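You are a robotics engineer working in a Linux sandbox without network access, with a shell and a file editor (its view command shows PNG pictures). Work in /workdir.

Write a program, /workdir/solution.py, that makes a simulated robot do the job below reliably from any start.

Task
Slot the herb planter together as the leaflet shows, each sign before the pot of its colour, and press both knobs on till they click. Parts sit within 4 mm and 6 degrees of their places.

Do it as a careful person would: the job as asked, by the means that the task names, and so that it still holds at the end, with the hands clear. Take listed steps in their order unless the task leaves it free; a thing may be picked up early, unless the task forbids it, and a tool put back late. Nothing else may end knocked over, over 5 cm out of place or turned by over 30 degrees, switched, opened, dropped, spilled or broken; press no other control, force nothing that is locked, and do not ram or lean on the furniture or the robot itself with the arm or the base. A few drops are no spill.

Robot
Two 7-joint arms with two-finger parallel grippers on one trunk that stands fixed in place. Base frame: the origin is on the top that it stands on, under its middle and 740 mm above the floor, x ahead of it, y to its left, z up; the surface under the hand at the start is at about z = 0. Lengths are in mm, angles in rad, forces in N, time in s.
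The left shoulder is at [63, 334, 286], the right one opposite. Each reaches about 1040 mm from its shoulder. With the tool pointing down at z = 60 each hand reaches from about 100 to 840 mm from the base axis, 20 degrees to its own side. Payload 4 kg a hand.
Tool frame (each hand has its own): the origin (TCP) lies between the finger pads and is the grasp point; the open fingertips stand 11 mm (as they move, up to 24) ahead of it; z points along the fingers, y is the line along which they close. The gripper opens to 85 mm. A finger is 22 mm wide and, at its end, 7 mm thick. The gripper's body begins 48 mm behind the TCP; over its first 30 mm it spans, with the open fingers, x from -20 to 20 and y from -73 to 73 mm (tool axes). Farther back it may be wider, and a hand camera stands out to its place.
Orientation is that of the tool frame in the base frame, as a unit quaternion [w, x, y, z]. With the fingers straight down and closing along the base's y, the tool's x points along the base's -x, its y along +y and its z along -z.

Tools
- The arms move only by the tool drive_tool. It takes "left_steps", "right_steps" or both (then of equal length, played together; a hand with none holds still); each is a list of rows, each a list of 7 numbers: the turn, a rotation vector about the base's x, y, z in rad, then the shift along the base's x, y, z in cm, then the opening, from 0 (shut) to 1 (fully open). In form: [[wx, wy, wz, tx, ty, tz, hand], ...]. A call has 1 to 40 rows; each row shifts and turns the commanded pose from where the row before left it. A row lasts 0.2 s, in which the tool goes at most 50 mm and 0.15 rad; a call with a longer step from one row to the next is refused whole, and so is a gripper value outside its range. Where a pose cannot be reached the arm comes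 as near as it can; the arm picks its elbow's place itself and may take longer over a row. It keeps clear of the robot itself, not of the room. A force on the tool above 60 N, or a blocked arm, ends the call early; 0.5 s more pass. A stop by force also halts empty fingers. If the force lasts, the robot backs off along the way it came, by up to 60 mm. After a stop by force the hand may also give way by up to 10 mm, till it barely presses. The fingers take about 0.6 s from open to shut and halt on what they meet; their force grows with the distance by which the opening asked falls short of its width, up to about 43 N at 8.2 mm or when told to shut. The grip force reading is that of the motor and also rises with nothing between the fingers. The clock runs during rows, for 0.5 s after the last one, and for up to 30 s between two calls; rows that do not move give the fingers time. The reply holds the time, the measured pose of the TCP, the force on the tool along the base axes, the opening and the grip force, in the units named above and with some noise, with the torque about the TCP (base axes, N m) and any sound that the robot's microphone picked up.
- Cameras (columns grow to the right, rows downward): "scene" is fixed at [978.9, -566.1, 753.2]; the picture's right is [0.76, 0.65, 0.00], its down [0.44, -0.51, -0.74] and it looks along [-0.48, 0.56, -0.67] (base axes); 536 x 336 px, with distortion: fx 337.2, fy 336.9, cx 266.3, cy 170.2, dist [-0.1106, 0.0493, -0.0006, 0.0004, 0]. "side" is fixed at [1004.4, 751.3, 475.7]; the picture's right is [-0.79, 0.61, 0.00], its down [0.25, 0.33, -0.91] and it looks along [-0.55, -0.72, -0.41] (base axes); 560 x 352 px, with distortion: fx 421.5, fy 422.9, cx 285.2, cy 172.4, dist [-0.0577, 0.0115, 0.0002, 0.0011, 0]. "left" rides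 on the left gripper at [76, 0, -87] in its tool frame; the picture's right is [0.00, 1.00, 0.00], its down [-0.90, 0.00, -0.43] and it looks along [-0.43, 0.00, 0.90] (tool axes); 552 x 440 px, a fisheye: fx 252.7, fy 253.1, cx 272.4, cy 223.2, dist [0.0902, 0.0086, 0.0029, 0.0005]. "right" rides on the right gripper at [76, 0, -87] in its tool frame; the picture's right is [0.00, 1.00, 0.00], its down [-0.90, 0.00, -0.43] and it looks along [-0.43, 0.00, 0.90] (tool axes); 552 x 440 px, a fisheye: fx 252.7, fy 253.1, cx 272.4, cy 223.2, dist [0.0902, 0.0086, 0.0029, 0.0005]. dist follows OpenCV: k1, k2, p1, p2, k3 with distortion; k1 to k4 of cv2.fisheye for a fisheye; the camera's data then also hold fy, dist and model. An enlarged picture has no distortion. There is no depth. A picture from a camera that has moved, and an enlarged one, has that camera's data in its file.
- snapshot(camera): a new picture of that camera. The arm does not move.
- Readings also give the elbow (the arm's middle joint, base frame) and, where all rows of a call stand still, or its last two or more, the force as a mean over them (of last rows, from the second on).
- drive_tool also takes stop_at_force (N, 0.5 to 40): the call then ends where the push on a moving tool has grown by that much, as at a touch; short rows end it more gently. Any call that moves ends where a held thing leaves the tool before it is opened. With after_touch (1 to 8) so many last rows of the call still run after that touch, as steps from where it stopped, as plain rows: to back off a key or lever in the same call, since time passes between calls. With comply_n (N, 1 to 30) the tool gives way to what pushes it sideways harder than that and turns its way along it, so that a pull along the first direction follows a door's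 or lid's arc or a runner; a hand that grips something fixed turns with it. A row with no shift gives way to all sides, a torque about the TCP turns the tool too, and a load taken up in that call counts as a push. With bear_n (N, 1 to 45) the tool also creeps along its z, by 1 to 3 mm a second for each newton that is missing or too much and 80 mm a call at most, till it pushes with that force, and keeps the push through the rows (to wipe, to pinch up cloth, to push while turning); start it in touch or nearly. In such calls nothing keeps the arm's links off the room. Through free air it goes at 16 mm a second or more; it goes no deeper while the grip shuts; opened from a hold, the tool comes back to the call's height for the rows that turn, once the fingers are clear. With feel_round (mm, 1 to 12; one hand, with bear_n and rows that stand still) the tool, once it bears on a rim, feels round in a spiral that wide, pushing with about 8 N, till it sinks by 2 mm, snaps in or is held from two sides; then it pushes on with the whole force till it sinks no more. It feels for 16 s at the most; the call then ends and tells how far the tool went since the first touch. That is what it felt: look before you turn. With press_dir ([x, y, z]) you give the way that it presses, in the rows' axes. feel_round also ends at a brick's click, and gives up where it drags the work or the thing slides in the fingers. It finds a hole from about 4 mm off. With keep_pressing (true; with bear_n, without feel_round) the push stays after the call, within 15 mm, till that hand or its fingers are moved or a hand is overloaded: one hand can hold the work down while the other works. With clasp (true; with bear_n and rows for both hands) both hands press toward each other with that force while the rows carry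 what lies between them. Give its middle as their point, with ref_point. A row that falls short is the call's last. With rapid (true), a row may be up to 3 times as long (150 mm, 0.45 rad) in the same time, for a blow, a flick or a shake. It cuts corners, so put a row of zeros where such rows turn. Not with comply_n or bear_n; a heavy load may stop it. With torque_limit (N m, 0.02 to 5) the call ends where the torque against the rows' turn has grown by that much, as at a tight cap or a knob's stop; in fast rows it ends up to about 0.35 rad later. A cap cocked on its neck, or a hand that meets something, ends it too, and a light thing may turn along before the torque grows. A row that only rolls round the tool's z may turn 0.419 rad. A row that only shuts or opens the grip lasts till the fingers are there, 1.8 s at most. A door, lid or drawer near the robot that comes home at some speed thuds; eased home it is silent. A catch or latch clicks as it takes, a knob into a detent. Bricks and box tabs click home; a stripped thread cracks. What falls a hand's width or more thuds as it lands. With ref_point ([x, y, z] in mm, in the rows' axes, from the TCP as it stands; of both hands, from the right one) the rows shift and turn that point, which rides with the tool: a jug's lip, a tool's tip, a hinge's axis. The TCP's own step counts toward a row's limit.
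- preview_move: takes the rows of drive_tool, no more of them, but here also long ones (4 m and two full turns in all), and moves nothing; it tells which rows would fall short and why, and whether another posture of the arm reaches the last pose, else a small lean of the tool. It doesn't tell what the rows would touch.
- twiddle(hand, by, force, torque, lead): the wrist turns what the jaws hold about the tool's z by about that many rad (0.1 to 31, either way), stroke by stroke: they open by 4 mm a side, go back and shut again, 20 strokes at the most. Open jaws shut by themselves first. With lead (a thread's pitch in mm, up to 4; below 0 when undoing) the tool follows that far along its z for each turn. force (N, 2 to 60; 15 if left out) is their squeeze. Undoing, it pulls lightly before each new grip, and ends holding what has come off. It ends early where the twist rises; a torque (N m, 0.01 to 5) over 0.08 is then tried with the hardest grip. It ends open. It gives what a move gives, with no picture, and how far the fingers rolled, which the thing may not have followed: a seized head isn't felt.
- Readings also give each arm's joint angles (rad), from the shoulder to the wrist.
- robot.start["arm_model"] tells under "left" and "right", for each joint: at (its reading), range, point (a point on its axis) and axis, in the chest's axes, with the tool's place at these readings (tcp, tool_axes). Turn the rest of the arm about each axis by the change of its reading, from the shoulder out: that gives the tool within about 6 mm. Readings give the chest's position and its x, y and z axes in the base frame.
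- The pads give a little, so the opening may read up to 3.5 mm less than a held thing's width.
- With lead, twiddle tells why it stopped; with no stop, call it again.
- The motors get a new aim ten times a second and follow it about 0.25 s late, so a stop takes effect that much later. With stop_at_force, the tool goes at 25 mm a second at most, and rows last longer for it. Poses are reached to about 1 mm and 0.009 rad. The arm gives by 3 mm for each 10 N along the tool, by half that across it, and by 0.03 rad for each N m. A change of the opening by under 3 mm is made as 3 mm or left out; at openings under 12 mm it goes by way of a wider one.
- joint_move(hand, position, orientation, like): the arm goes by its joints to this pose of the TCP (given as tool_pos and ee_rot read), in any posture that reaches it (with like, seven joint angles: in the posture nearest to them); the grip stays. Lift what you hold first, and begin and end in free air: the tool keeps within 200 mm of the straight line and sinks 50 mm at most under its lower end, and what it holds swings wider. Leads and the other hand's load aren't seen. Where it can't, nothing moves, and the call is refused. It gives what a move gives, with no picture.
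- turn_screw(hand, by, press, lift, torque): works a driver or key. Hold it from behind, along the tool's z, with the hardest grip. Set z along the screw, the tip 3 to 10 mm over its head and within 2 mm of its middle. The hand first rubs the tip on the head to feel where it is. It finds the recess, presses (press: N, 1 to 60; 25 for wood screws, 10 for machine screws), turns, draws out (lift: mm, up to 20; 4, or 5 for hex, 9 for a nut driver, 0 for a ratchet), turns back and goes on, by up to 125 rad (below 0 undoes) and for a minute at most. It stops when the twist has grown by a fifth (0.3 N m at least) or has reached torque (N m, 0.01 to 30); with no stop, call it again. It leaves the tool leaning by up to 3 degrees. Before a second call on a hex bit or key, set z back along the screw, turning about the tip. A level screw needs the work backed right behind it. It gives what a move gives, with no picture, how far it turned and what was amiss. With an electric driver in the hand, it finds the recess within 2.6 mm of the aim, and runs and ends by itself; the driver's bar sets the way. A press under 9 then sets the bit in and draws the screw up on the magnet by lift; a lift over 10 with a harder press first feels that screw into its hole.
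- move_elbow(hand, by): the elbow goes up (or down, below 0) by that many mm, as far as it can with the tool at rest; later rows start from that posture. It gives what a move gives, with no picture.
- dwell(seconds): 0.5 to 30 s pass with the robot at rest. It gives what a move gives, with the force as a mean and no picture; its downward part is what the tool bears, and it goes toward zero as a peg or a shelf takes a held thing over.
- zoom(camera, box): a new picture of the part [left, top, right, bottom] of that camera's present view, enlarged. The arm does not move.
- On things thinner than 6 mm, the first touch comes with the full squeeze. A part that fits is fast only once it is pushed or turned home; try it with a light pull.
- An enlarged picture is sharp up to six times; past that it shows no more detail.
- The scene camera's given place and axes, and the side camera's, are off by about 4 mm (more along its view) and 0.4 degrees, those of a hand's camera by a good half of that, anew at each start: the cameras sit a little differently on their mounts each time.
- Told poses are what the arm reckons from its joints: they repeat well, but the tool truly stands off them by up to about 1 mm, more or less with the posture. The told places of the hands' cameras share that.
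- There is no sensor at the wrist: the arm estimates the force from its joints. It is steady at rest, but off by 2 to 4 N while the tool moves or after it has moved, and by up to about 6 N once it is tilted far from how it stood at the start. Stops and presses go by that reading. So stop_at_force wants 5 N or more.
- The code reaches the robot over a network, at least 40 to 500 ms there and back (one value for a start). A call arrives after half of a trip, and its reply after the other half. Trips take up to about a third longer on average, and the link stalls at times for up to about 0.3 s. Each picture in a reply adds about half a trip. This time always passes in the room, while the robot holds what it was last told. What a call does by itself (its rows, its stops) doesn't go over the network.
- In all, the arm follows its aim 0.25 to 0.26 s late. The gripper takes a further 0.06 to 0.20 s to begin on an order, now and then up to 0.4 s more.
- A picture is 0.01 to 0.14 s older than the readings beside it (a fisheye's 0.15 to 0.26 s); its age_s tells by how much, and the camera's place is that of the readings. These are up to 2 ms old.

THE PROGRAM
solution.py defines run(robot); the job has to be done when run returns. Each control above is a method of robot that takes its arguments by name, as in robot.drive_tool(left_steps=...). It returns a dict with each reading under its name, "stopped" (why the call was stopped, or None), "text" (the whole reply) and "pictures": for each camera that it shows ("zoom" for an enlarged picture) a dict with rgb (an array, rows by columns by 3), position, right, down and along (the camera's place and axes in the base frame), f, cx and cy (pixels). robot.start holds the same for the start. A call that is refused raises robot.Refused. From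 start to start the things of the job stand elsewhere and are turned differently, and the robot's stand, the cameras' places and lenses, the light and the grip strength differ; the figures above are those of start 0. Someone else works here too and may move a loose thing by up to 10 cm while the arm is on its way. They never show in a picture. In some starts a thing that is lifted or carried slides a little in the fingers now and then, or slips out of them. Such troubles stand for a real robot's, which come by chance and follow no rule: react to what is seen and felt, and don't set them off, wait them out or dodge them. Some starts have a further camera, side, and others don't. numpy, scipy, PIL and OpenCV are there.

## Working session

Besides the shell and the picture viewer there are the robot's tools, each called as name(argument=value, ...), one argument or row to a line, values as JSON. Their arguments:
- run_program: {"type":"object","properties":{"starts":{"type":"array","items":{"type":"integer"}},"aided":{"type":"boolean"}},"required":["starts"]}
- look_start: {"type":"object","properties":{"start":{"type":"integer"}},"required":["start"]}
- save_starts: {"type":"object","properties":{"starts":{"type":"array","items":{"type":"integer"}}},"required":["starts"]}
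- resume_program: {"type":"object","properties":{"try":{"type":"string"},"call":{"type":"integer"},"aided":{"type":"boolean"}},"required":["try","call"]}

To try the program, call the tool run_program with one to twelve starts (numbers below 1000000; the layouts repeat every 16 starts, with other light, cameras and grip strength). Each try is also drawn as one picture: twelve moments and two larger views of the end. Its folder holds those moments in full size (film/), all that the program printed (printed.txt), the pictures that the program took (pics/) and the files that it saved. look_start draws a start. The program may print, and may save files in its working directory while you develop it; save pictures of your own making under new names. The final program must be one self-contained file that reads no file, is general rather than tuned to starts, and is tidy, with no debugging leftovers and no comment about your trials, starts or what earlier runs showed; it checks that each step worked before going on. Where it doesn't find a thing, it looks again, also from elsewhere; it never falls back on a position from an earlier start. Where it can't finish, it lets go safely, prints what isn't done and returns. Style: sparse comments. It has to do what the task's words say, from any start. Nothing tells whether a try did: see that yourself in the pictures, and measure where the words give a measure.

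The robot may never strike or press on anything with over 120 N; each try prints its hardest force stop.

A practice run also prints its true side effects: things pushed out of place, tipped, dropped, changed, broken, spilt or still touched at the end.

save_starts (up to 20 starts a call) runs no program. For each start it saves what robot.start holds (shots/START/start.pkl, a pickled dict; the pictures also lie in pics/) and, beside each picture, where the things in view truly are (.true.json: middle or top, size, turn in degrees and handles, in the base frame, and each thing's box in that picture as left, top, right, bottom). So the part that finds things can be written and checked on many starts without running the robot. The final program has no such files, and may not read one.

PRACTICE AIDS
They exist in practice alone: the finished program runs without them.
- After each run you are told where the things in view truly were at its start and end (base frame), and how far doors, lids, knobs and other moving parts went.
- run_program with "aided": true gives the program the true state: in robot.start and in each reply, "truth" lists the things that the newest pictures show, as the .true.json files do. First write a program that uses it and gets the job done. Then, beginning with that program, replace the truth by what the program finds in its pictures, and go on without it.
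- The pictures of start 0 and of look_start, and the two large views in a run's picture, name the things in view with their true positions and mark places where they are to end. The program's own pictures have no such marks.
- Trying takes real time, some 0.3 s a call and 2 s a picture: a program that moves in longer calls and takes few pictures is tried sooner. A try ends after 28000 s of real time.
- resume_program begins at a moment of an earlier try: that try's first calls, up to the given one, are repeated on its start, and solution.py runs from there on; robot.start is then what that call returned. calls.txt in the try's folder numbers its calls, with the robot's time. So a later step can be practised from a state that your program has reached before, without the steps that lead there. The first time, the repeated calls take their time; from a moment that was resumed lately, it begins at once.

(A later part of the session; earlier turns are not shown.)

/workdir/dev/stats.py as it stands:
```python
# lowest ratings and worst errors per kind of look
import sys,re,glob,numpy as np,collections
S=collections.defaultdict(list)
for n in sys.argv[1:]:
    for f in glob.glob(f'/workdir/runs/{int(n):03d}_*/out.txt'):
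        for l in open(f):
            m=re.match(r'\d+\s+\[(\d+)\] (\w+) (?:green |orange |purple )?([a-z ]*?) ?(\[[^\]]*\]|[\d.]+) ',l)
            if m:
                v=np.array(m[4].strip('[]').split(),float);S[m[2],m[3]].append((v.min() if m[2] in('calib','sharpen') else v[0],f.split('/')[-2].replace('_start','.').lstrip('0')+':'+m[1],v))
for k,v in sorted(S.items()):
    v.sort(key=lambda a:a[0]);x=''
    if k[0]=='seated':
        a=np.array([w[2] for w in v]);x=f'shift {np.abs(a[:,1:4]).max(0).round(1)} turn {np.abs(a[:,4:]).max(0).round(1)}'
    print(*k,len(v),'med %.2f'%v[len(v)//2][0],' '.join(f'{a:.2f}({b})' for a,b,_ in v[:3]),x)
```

run_program(
  starts=[200,212,227,233,229,235,208,29,17,20],
  aided=true,
)

```text
start 200: the program ran to its end; ended at 745 s after 728 calls; force stops 0; side effects: none; picture: runs/020_start200/film.png
truly, at the start (base frame, mm): planter floor middle [505.0, -4.0, 9.0], turned 99.0 degrees; end panel middle [434.0, 377.0, 81.0], turned 90.0 degrees; side rail middle [436.0, -302.0, 24.0], turned 94.0 degrees; end panel middle [434.0, 425.0, 81.0], turned 90.0 degrees; side rail middle [398.0, -305.0, 24.0], turned 94.0 degrees; planter deck middle [571.0, -294.0, 23.0], turned 94.0 degrees; handle bar middle [479.0, -300.0, 25.0], turned 94.0 degrees; herb pot middle [410.0, 217.0, 37.0], turned 90.0 degrees; basil sign middle [576.0, 213.0, 33.0], turned 90.0 degrees; herb pot middle [410.0, 305.0, 37.0], turned 90.0 degrees; thyme sign middle [562.0, 285.0, 33.0], turned 90.0 degrees; herb pot middle [486.0, 261.0, 37.0], turned 90.0 degrees; sage sign middle [576.0, 357.0, 33.0], turned 90.0 degrees; locking knob middle [627.0, 379.0, 15.0], turned 40.0 degrees; locking knob middle [642.0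, 211.0, 11.0], turned 53.0 degrees; planter leaflet middle [216.0, 18.0, 133.0], turned 89.0 degrees
truly, at the end (base frame, mm): planter floor middle [505.0, -5.0, 9.0], turned 99.0 degrees; end panel middle [523.0, -113.0, 82.0], turned 99.0 degrees; side rail middle [464.0, -12.0, 42.0], turned 99.0 degrees; end panel middle [487.0, 104.0, 82.0], turned 99.0 degrees; side rail middle [545.0, 2.0, 42.0], turned 99.0 degrees; planter deck middle [505.0, -5.0, 63.0], turned 99.0 degrees; handle bar middle [505.0, -5.0, 143.0], turned 99.0 degrees; herb pot middle [510.0, -73.0, 49.0], turned 54.0 degrees; basil sign middle [546.0, -67.0, 63.0], turned 99.0 degrees; herb pot middle [499.0, -6.0, 49.0], turned 54.0 degrees; thyme sign middle [535.0, 0.0, 63.0], turned 99.0 degrees; herb pot middle [488.0, 61.0, 49.0], turned 53.0 degrees; sage sign middle [524.0, 67.0, 63.0], turned 99.0 degrees; locking knob middle [523.0, -113.0, 156.0], turned 40.0 degrees; locking knob middle [487.0, 104.0, 156.0], turned 37.0 degrees; pot board middle [500.0, 315.0, 14.0], turned 90.0 degrees
The planter is assembled and both knobs have clicked.
real 1421 s cpu 149 s

start 212: the program ran to its end; ended at 725 s after 755 calls; force stops 0; side effects: none; picture: runs/020_start212/film.png
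truly, at the start (base frame, mm): planter floor middle [515.0, 5.0, 9.0], turned 114.0 degrees; end panel middle [491.0, 376.0, 81.0], turned 89.0 degrees; side rail middle [504.0, -314.0, 24.0], turned 98.0 degrees; end panel middle [491.0, 424.0, 81.0], turned 89.0 degrees; side rail middle [466.0, -319.0, 24.0], turned 98.0 degrees; planter deck middle [638.0, -295.0, 23.0], turned 98.0 degrees; handle bar middle [547.0, -308.0, 25.0], turned 98.0 degrees; herb pot middle [465.0, 216.0, 37.0], turned 89.0 degrees; basil sign middle [631.0, 210.0, 33.0], turned 89.0 degrees; herb pot middle [466.0, 304.0, 37.0], turned 89.0 degrees; thyme sign middle [618.0, 282.0, 33.0], turned 89.0 degrees; herb pot middle [541.0, 259.0, 37.0], turned 89.0 degrees; sage sign middle [633.0, 354.0, 33.0], turned 89.0 degrees; locking knob middle [682.0, 411.0, 15.0], turned 164.0 degrees; locking knob middle [585.0, 421.0, 15.0], turned 89.0 degrees; rail board middle [579.0, -303.0, 10.0], turned 98.0 degrees
truly, at the end (base frame, mm): planter floor middle [515.0, 5.0, 9.0], turned 114.0 degrees; end panel middle [560.0, -95.0, 82.0], turned 114.0 degrees; side rail middle [478.0, -11.0, 42.0], turned -66.0 degrees; end panel middle [471.0, 106.0, 82.0], turned 114.0 degrees; side rail middle [553.0, 22.0, 42.0], turned -66.0 degrees; planter deck middle [516.0, 5.0, 63.0], turned 114.0 degrees; handle bar middle [516.0, 5.0, 143.0], turned -66.0 degrees; herb pot middle [538.0, -59.0, 49.0], turned 54.0 degrees; basil sign middle [572.0, -45.0, 63.0], turned 114.0 degrees; herb pot middle [511.0, 3.0, 49.0], turned 69.0 degrees; thyme sign middle [544.0, 17.0, 63.0], turned 114.0 degrees; herb pot middle [482.0, 65.0, 49.0], turned 54.0 degrees; sage sign middle [517.0,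 80.0, 63.0], turned 114.0 degrees; locking knob middle [471.0, 106.0, 156.0], turned 131.0 degrees; locking knob middle [560.0, -95.0, 156.0], turned 70.0 degrees; pot board middle [556.0, 313.0, 14.0], turned 89.0 degrees
The planter is assembled and both knobs have clicked.
real 1402 s cpu 140 s

start 227: the program ran to its end; ended at 683 s after 745 calls; force stops 0; side effects: none; picture: runs/020_start227/film.png
truly, at the start (base frame, mm): planter floor middle [525.0, 26.0, 9.0], turned 103.0 degrees; end panel middle [434.0, 377.0, 81.0], turned 90.0 degrees; side rail middle [423.0, -292.0, 24.0], turned 94.0 degrees; end panel middle [434.0, 425.0, 81.0], turned 90.0 degrees; side rail middle [385.0, -294.0, 24.0], turned 94.0 degrees; planter deck middle [558.0, -283.0, 23.0], turned 94.0 degrees; handle bar middle [466.0, -289.0, 25.0], turned 94.0 degrees; herb pot middle [410.0, 217.0, 37.0], turned 90.0 degrees; basil sign middle [576.0, 213.0, 33.0], turned 90.0 degrees; herb pot middle [410.0, 305.0, 37.0], turned 90.0 degrees; thyme sign middle [562.0, 285.0, 33.0], turned 90.0 degrees; herb pot middle [486.0, 261.0, 37.0], turned 90.0 degrees; sage sign middle [576.0, 357.0, 33.0], turned 90.0 degrees; locking knob middle [641.0, 450.0, 9.0], turned -6.0 degrees; locking knob middle [379.0, 460.0, 12.0], turned -90.0 degrees; pot board middle [500.0, 315.0, 14.0], turned 90.0 degrees
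truly, at the end (base frame, mm): planter floor middle [525.0, 26.0, 9.0], turned 103.0 degrees; end panel middle [550.0, -81.0, 82.0], turned 103.0 degrees; side rail middle [485.0, 16.0, 42.0], turned 103.0 degrees; end panel middle [500.0, 133.0, 82.0], turned 103.0 degrees; side rail middle [565.0, 35.0, 42.0], turned 103.0 degrees; planter deck middle [525.0, 25.0, 63.0], turned 103.0 degrees; handle bar middle [525.0, 26.0, 143.0], turned 103.0 degrees; herb pot middle [535.0, -42.0, 49.0], turned 74.0 degrees; basil sign middle [571.0, -34.0, 63.0], turned 104.0 degrees; herb pot middle [519.0, 24.0, 49.0], turned 59.0 degrees; thyme sign middle [556.0, 32.0, 63.0], turned 103.0 degrees; herb pot middle [503.0, 90.0, 49.0], turned 59.0 degrees; sage sign middle [540.0, 99.0, 63.0], turned 103.0 degrees; locking knob middle [550.0, -81.0, 156.0], turned -29.0 degrees; locking knob middle [500.0, 132.0, 156.0], turned 172.0 degrees; pot board middle [499.0, 314.0, 14.0], turned 90.0 degrees
The planter is assembled and both knobs have clicked.
real 1380 s cpu 157 s

start 233: the program ran to its end; ended at 825 s after 728 calls; force stops 0; side effects: none; picture: runs/020_start233/film.png
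truly, at the start (base frame, mm): planter floor middle [574.0, -7.0, 9.0], turned 72.0 degrees; end panel middle [494.0, 365.0, 81.0], turned 90.0 degrees; side rail middle [481.0, -304.0, 24.0], turned 84.0 degrees; end panel middle [494.0, 413.0, 81.0], turned 90.0 degrees; side rail middle [443.0, -300.0, 24.0], turned 84.0 degrees; planter deck middle [616.0, -318.0, 23.0], turned 84.0 degrees; handle bar middle [524.0, -309.0, 25.0], turned 84.0 degrees; herb pot middle [472.0, 205.0, 37.0], turned 90.0 degrees; basil sign middle [638.0, 202.0, 33.0], turned 90.0 degrees; herb pot middle [471.0, 293.0, 37.0], turned 90.0 degrees; thyme sign middle [623.0, 274.0, 33.0], turned 90.0 degrees; herb pot middle [547.0, 249.0, 37.0], turned 90.0 degrees; sage sign middle [637.0, 346.0, 33.0], turned 90.0 degrees; locking knob middle [601.0, 399.0, 15.0], turned -9.0 degrees; locking knob middle [563.0, 459.0, 9.0], turned -99.0 degrees; planter leaflet middle [249.0, -50.0, 133.0], turned 75.0 degrees
truly, at the end (base frame, mm): planter floor middle [574.0, -7.0, 9.0], turned 72.0 degrees; end panel middle [539.0, -112.0, 82.0], turned 72.0 degrees; side rail middle [535.0, 6.0, 42.0], turned 72.0 degrees; end panel middle [609.0, 97.0, 82.0], turned 71.0 degrees; side rail middle [613.0, -20.0, 42.0], turned 72.0 degrees; planter deck middle [574.0, -8.0, 63.0], turned 71.0 degrees; handle bar middle [574.0, -7.0, 143.0], turned 72.0 degrees; herb pot middle [546.0, -70.0, 49.0], turned 26.0 degrees; basil sign middle [582.0, -82.0, 63.0], turned 71.0 degrees; herb pot middle [568.0, -6.0, 49.0], turned 26.0 degrees; thyme sign middle [603.0, -17.0, 63.0], turned 72.0 degrees; herb pot middle [590.0, 58.0, 49.0], turned 27.0 degrees; sage sign middle [625.0, 47.0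, 63.0], turned 72.0 degrees; locking knob middle [609.0, 97.0, 156.0], turned -15.0 degrees; locking knob middle [539.0, -112.0, 156.0], turned 109.0 degrees; pot board middle [561.0, 303.0, 14.0], turned 91.0 degrees
The planter is assembled and both knobs have clicked.
real 1473 s cpu 141 s

start 229: the program ran to its end; ended at 703 s after 783 calls; force stops 0; side effects: none; picture: runs/020_start229/film.png
truly, at the start (base frame, mm): planter floor middle [484.0, 20.0, 9.0], turned 91.0 degrees; end panel middle [434.0, 377.0, 81.0], turned 90.0 degrees; side rail middle [439.0, -272.0, 24.0], turned 93.0 degrees; end panel middle [434.0, 425.0, 81.0], turned 90.0 degrees; side rail middle [402.0, -274.0, 24.0], turned 93.0 degrees; planter deck middle [575.0, -265.0, 23.0], turned 93.0 degrees; handle bar middle [482.0, -270.0, 25.0], turned 93.0 degrees; herb pot middle [410.0, 217.0, 37.0], turned 90.0 degrees; basil sign middle [576.0, 213.0, 33.0], turned 90.0 degrees; herb pot middle [410.0, 305.0, 37.0], turned 90.0 degrees; thyme sign middle [562.0, 285.0, 33.0], turned 90.0 degrees; herb pot middle [486.0, 261.0, 37.0], turned 90.0 degrees; sage sign middle [576.0, 357.0, 33.0], turned 90.0 degrees; locking knob middle [424.0, 460.0, 12.0], turned 39.0 degrees; locking knob middle [641.0, 344.0, 11.0], turned -19.0 degrees; planter leaflet middle [207.0, 29.0, 133.0], turned 76.0 degrees
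truly, at the end (base frame, mm): planter floor middle [484.0, 20.0, 9.0], turned 91.0 degrees; end panel middle [487.0, -90.0, 82.0], turned 91.0 degrees; side rail middle [443.0, 19.0, 42.0], turned 91.0 degrees; end panel middle [482.0, 130.0, 82.0], turned 91.0 degrees; side rail middle [525.0, 21.0, 42.0], turned 91.0 degrees; planter deck middle [485.0, 20.0, 63.0], turned 91.0 degrees; handle bar middle [484.0, 20.0, 143.0], turned 91.0 degrees; herb pot middle [480.0, -49.0, 49.0], turned 61.0 degrees; basil sign middle [517.0, -48.0, 63.0], turned 91.0 degrees; herb pot middle [479.0, 20.0, 49.0], turned 61.0 degrees; thyme sign middle [516.0, 21.0, 63.0], turned 91.0 degrees; herb pot middle [477.0, 87.0, 49.0], turned 46.0 degrees; sage sign middle [514.0, 88.0, 63.0], turned 91.0 degrees; locking knob middle [482.0, 130.0, 156.0], turned -56.0 degrees; locking knob middle [487.0, -90.0, 156.0], turned -39.0 degrees; pot board middle [499.0, 315.0, 14.0], turned 90.0 degrees
knob: the knob does not sit in its place
The planter is assembled and both knobs have clicked.
real 1423 s cpu 150 s

start 235: the program ran to its end; ended at 781 s after 727 calls; force stops 0; side effects: none; picture: runs/020_start235/film.png
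truly, at the start (base frame, mm): planter floor middle [511.0, 37.0, 9.0], turned 89.0 degrees; end panel middle [434.0, 377.0, 81.0], turned 90.0 degrees; side rail middle [442.0, -297.0, 24.0], turned 86.0 degrees; end panel middle [434.0, 425.0, 81.0], turned 90.0 degrees; side rail middle [405.0, -294.0, 24.0], turned 86.0 degrees; planter deck middle [577.0, -305.0, 23.0], turned 86.0 degrees; handle bar middle [485.0, -299.0, 25.0], turned 86.0 degrees; herb pot middle [410.0, 217.0, 37.0], turned 90.0 degrees; basil sign middle [576.0, 213.0, 33.0], turned 90.0 degrees; herb pot middle [410.0, 305.0, 37.0], turned 90.0 degrees; thyme sign middle [562.0, 285.0, 33.0], turned 90.0 degrees; herb pot middle [486.0, 261.0, 37.0], turned 90.0 degrees; sage sign middle [576.0, 357.0, 33.0], turned 90.0 degrees; locking knob middle [591.0, 456.0, 12.0], turned 84.0 degrees; locking knob middle [652.0, 437.0, 9.0], turned -147.0 degrees; planter leaflet middle [229.0, 2.0, 133.0], turned 97.0 degrees
truly, at the end (base frame, mm): planter floor middle [511.0, 37.0, 9.0], turned 89.0 degrees; end panel middle [509.0, -73.0, 82.0], turned 89.0 degrees; side rail middle [470.0, 38.0, 42.0], turned 89.0 degrees; end panel middle [512.0, 147.0, 82.0], turned 89.0 degrees; side rail middle [552.0, 36.0, 42.0], turned 89.0 degrees; planter deck middle [511.0, 37.0, 63.0], turned 89.0 degrees; handle bar middle [511.0, 37.0, 143.0], turned 89.0 degrees; herb pot middle [504.0, -30.0, 49.0], turned 44.0 degrees; basil sign middle [540.0, -31.0, 63.0], turned 89.0 degrees; herb pot middle [505.0, 38.0, 49.0], turned 59.0 degrees; thyme sign middle [541.0, 37.0, 63.0], turned 89.0 degrees; herb pot middle [505.0, 105.0, 49.0], turned 45.0 degrees; sage sign middle [542.0, 105.0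, 63.0], turned 90.0 degrees; locking knob middle [512.0, 147.0, 156.0], turned -26.0 degrees; locking knob middle [509.0, -73.0, 156.0], turned 165.0 degrees; pot board middle [500.0, 315.0, 14.0], turned 90.0 degrees
The planter is assembled and both knobs have clicked.
real 1435 s cpu 141 s

start 208: the program ran to its end; ended at 879 s after 723 calls; force stops 0; side effects: none; picture: runs/020_start208/film.png
truly, at the start (base frame, mm): planter floor middle [435.0, -26.0, 9.0], turned 90.0 degrees; end panel middle [427.0, 384.0, 81.0], turned 86.0 degrees; side rail middle [445.0, -304.0, 24.0], turned 89.0 degrees; end panel middle [431.0, 432.0, 81.0], turned 86.0 degrees; side rail middle [407.0, -303.0, 24.0], turned 89.0 degrees; planter deck middle [580.0, -307.0, 23.0], turned 89.0 degrees; handle bar middle [488.0, -305.0, 25.0], turned 89.0 degrees; herb pot middle [391.0, 226.0, 37.0], turned 86.0 degrees; basil sign middle [556.0, 210.0, 33.0], turned 86.0 degrees; herb pot middle [398.0, 314.0, 37.0], turned 86.0 degrees; thyme sign middle [548.0, 282.0, 33.0], turned 86.0 degrees; herb pot middle [470.0, 264.0, 37.0], turned 86.0 degrees; sage sign middle [567.0, 353.0, 33.0], turned 86.0 degrees; locking knob middle [642.0, 324.0, 9.0], turned -39.0 degrees; locking knob middle [539.0, 439.0, 15.0], turned 167.0 degrees; planter leaflet middle [204.0, 35.0, 133.0], turned 95.0 degrees
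truly, at the end (base frame, mm): planter floor middle [435.0, -26.0, 9.0], turned 90.0 degrees; end panel middle [434.0, -136.0, 82.0], turned 90.0 degrees; side rail middle [394.0, -26.0, 42.0], turned 90.0 degrees; end panel middle [435.0, 84.0, 82.0], turned 90.0 degrees; side rail middle [476.0, -26.0, 42.0], turned 90.0 degrees; planter deck middle [435.0, -26.0, 63.0], turned 90.0 degrees; handle bar middle [435.0, -26.0, 143.0], turned 90.0 degrees; herb pot middle [429.0, -94.0, 49.0], turned 42.0 degrees; basil sign middle [466.0, -95.0, 63.0], turned 90.0 degrees; herb pot middle [429.0, -26.0, 49.0], turned 45.0 degrees; thyme sign middle [466.0, -27.0, 63.0], turned 90.0 degrees; herb pot middle [430.0, 42.0, 49.0], turned 30.0 degrees; sage sign middle [466.0, 42.0, 63.0], turned 89.0 degrees; locking knob middle [434.0, -136.0, 156.0], turned -77.0 degrees; locking knob middle [435.0, 84.0, 156.0], turned 114.0 degrees; pot board middle [487.0, 317.0, 14.0], turned 85.0 degrees
The planter is assembled and both knobs have clicked.
real 1529 s cpu 134 s

start 29: the program ran to its end; ended at 808 s after 727 calls; force stops 0; side effects: none; picture: runs/020_start29/film.png
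truly, at the start (base frame, mm): planter floor middle [565.0, 30.0, 9.0], turned 93.0 degrees; end panel middle [426.0, 388.0, 81.0], turned 89.0 degrees; side rail middle [431.0, -272.0, 24.0], turned 88.0 degrees; end panel middle [427.0, 436.0, 81.0], turned 89.0 degrees; side rail middle [393.0, -271.0, 24.0], turned 88.0 degrees; planter deck middle [567.0, -276.0, 23.0], turned 88.0 degrees; handle bar middle [474.0, -273.0, 25.0], turned 88.0 degrees; herb pot middle [401.0, 228.0, 37.0], turned 89.0 degrees; basil sign middle [567.0, 222.0, 33.0], turned 89.0 degrees; herb pot middle [401.0, 316.0, 37.0], turned 89.0 degrees; thyme sign middle [553.0, 294.0, 33.0], turned 89.0 degrees; herb pot middle [477.0, 271.0, 37.0], turned 89.0 degrees; sage sign middle [568.0, 366.0, 33.0], turned 89.0 degrees; locking knob middle [552.0, 435.0, 15.0], turned -133.0 degrees; locking knob middle [640.0, 458.0, 9.0], turned -26.0 degrees; pot board middle [492.0, 325.0, 14.0], turned 89.0 degrees
truly, at the end (base frame, mm): planter floor middle [565.0, 30.0, 9.0], turned 93.0 degrees; end panel middle [571.0, -80.0, 82.0], turned 93.0 degrees; side rail middle [524.0, 28.0, 42.0], turned 93.0 degrees; end panel middle [559.0, 140.0, 82.0], turned 93.0 degrees; side rail middle [606.0, 32.0, 42.0], turned 93.0 degrees; planter deck middle [565.0, 31.0, 63.0], turned 93.0 degrees; handle bar middle [565.0, 30.0, 143.0], turned 93.0 degrees; herb pot middle [563.0, -38.0, 49.0], turned 43.0 degrees; basil sign middle [599.0, -36.0, 63.0], turned 93.0 degrees; herb pot middle [559.0, 30.0, 49.0], turned 63.0 degrees; thyme sign middle [596.0, 32.0, 63.0], turned 93.0 degrees; herb pot middle [556.0, 98.0, 49.0], turned 33.0 degrees; sage sign middle [592.0, 100.0,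 63.0], turned 93.0 degrees; locking knob middle [559.0, 140.0, 156.0], turned -161.0 degrees; locking knob middle [571.0, -80.0, 156.0], turned -55.0 degrees; pot board middle [490.0, 323.0, 14.0], turned 89.0 degrees
The planter is assembled and both knobs have clicked.
real 1453 s cpu 141 s

start 17: the program ran to its end; ended at 812 s after 721 calls; force stops 0; side effects: none; picture: runs/020_start17/film.png
truly, at the start (base frame, mm): planter floor middle [495.0, 29.0, 9.0], turned 66.0 degrees; end panel middle [431.0, 381.0, 81.0], turned 93.0 degrees; side rail middle [445.0, -282.0, 24.0], turned 95.0 degrees; end panel middle [428.0, 429.0, 81.0], turned 93.0 degrees; side rail middle [407.0, -286.0, 24.0], turned 95.0 degrees; planter deck middle [579.0, -271.0, 23.0], turned 95.0 degrees; handle bar middle [488.0, -279.0, 25.0], turned 95.0 degrees; herb pot middle [415.0, 220.0, 37.0], turned 93.0 degrees; basil sign middle [581.0, 225.0, 33.0], turned 93.0 degrees; herb pot middle [411.0, 308.0, 37.0], turned 93.0 degrees; thyme sign middle [564.0, 296.0, 33.0], turned 93.0 degrees; herb pot middle [489.0, 268.0, 37.0], turned 93.0 degrees; sage sign middle [574.0, 368.0, 33.0], turned 93.0 degrees; locking knob middle [638.0, 394.0, 11.0], turned 116.0 degrees; locking knob middle [562.0, 427.0, 15.0], turned -142.0 degrees; pot board middle [500.0, 322.0, 14.0], turned 93.0 degrees
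truly, at the end (base frame, mm): planter floor middle [496.0, 29.0, 9.0], turned 67.0 degrees; end panel middle [452.0, -72.0, 82.0], turned 67.0 degrees; side rail middle [458.0, 45.0, 42.0], turned 67.0 degrees; end panel middle [540.0, 130.0, 82.0], turned 67.0 degrees; side rail middle [534.0, 12.0, 42.0], turned 67.0 degrees; planter deck middle [496.0, 29.0, 63.0], turned 67.0 degrees; handle bar middle [496.0, 28.0, 143.0], turned 67.0 degrees; herb pot middle [464.0, -31.0, 49.0], turned 82.0 degrees; basil sign middle [498.0, -46.0, 63.0], turned 66.0 degrees; herb pot middle [491.0, 31.0, 49.0], turned 52.0 degrees; thyme sign middle [525.0, 17.0, 63.0], turned 66.0 degrees; herb pot middle [517.0, 94.0, 49.0], turned 21.0 degrees; sage sign middle [552.0, 79.0, 63.0], turned 67.0 degrees; locking knob middle [452.0, -73.0, 156.0], turned 51.0 degrees; locking knob middle [540.0, 130.0, 156.0], turned 166.0 degrees; pot board middle [500.0, 322.0, 14.0], turned 93.0 degrees
The planter is assembled and both knobs have clicked.
real 1470 s cpu 137 s

start 20: the program ran to its end; ended at 860 s after 731 calls; force stops 0; side effects: none; picture: runs/020_start20/film.png
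truly, at the start (base frame, mm): planter floor middle [515.0, 5.0, 9.0], turned 114.0 degrees; end panel middle [491.0, 376.0, 81.0], turned 89.0 degrees; side rail middle [504.0, -314.0, 24.0], turned 98.0 degrees; end panel middle [491.0, 424.0, 81.0], turned 89.0 degrees; side rail middle [466.0, -319.0, 24.0], turned 98.0 degrees; planter deck middle [638.0, -295.0, 23.0], turned 98.0 degrees; handle bar middle [547.0, -308.0, 25.0], turned 98.0 degrees; herb pot middle [465.0, 216.0, 37.0], turned 89.0 degrees; basil sign middle [631.0, 210.0, 33.0], turned 89.0 degrees; herb pot middle [466.0, 304.0, 37.0], turned 89.0 degrees; thyme sign middle [618.0, 282.0, 33.0], turned 89.0 degrees; herb pot middle [541.0, 259.0, 37.0], turned 89.0 degrees; sage sign middle [633.0, 354.0, 33.0], turned 89.0 degrees; locking knob middle [682.0, 411.0, 15.0], turned 164.0 degrees; locking knob middle [585.0, 421.0, 15.0], turned 89.0 degrees; rail board middle [579.0, -303.0, 10.0], turned 98.0 degrees
truly, at the end (base frame, mm): planter floor middle [515.0, 5.0, 9.0], turned 114.0 degrees; end panel middle [560.0, -96.0, 82.0], turned 114.0 degrees; side rail middle [478.0, -11.0, 42.0], turned -66.0 degrees; end panel middle [471.0, 106.0, 82.0], turned 114.0 degrees; side rail middle [553.0, 22.0, 42.0], turned -66.0 degrees; planter deck middle [516.0, 5.0, 63.0], turned 114.0 degrees; handle bar middle [516.0, 5.0, 143.0], turned -66.0 degrees; herb pot middle [538.0, -60.0, 49.0], turned 54.0 degrees; basil sign middle [572.0, -45.0, 63.0], turned 114.0 degrees; herb pot middle [510.0, 2.0, 49.0], turned 54.0 degrees; thyme sign middle [544.0, 17.0, 63.0], turned 114.0 degrees; herb pot middle [484.0, 64.0, 49.0], turned 72.0 degrees; sage sign middle [517.0,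 79.0, 63.0], turned 113.0 degrees; locking knob middle [560.0, -96.0, 156.0], turned 134.0 degrees; locking knob middle [471.0, 106.0, 156.0], turned 41.0 degrees; pot board middle [556.0, 314.0, 14.0], turned 89.0 degrees
The planter is assembled and both knobs have clicked.
real 1518 s cpu 135 s
```

```bash
cd /workdir && cp -r src old/src_v4 && cp solution.py old/solution_v4_dev.py && wc -l src/*.py && python3 dev/stats.py 20 2>&1 | tail -30; cat build.sh
```

```text
  344 src/a_shapes.py
  322 src/b_fit.py
  214 src/c_rig.py
  266 src/d_plan.py
  430 src/e_bench.py
  304 src/f_job.py
 1880 total
confirm rail 20 med 0.71 0.56(20.233:20) 0.59(20.235:20) 0.62(20.229:20) 
confirm sign 32 med 0.90 0.70(20.20:81) 0.71(20.200:80) 0.72(20.208:80) 
gauge bar 20 med 0.70 0.66(20.17:91) 0.67(20.227:93) 0.67(20.212:94) 
gauge deck 20 med 0.65 0.61(20.233:37) 0.62(20.17:37) 0.62(20.29:38) 
gauge knob 40 med 0.73 0.69(20.235:109) 0.70(20.235:111) 0.70(20.233:101) 
gauge panel 40 med 0.77 0.73(20.233:9) 0.73(20.233:11) 0.73(20.233:18) 
gauge pot 60 med 0.73 0.66(20.17:44) 0.67(20.17:46) 0.69(20.235:52) 
gauge rail 40 med 0.73 0.67(20.17:30) 0.68(20.233:30) 0.68(20.233:32) 
gauge sign 60 med 0.77 0.74(20.235:75) 0.74(20.235:83) 0.74(20.235:85) 
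group floor 10 med 0.71 0.66(20.212:0) 0.67(20.233:0) 0.69(20.227:0) 
group pot board 10 med 0.73 0.70(20.235:2) 0.71(20.17:2) 0.71(20.233:2) 
group rail board 10 med 0.69 0.66(20.235:3) 0.66(20.233:3) 0.67(20.200:3) 
held bar 31 med 0.80 0.66(20.17:92) 0.71(20.29:96) 0.72(20.17:90) 
held deck 31 med 0.77 0.72(20.200:35) 0.72(20.29:39) 0.73(20.235:35) 
held knob 62 med 0.74 0.55(20.235:112) 0.58(20.235:107) 0.62(20.212:107) 
held panel 61 med 0.82 0.72(20.235:17) 0.73(20.200:17) 0.74(20.200:15) 
held pot 120 med 0.71 0.60(20.17:61) 0.64(20.233:59) 0.65(20.212:62) 
held rail 61 med 0.82 0.72(20.212:26) 0.74(20.212:21) 0.75(20.227:21) 
held sign 113 med 0.79 0.61(20.200:86) 0.64(20.208:86) 0.68(20.233:85) 
leaflet  10 med 0.73 0.45(20.200:5) 0.54(20.229:5) 0.55(20.20:5) 
loose knob 25 med 0.76 0.15(20.200:106) 0.18(20.200:104) 0.23(20.227:106) 
review  3 med 0.68 0.68(20.229:104) 0.68(20.229:105) 0.75(20.229:106) 
seated bar 21 med 0.77 0.65(20.29:124) 0.68(20.17:94) 0.68(20.29:98) shift [1.3 0.7 0.7] turn [0.5 0.1 0.2]
seated deck 21 med 0.74 0.68(20.200:40) 0.68(20.233:40) 0.69(20.17:40) shift [0.9 1.2 0.6] turn [0.1 0.1 0.3]
seated knob 41 med 0.89 0.50(20.235:103) 0.52(20.229:103) 0.55(20.29:107) shift [1.3 1.7 1.7] turn [12.6  8.8  0. ]
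seated panel 20 med 0.86 0.79(20.29:13) 0.80(20.227:19) 0.80(20.235:19) shift [1.1 0.7 0.8] turn [0.2 0.2 0.2]
seated pot 63 med 0.80 0.70(20.212:51) 0.76(20.200:118) 0.76(20.29:65) shift [1.2 1.4 0.7] turn [0.3 0.4 0. ]
seated rail 20 med 0.81 0.71(20.17:26) 0.75(20.29:34) 0.77(20.17:33) shift [1.7 0.6 0.9] turn [1.  0.1 0.2]
seated sign 63 med 0.80 0.66(20.208:87) 0.66(20.208:119) 0.68(20.229:87) shift [1.2 1.4 0.8] turn [0.3 0.2 1. ]
sharpen  10 med 0.63 0.57(20.235:4) 0.60(20.20:4) 0.60(20.29:4) 
#!/bin/bash
# build.sh final | dev [extra files]
cd /workdir
if [ "$1" = final ]; then cat src/*.py | grep -v '#dev$' > solution.py; else shift; cat src/*.py dev/hooks.py "$@" > solution.py; fi
python3 -m py_compile solution.py && wc -l solution.py
```

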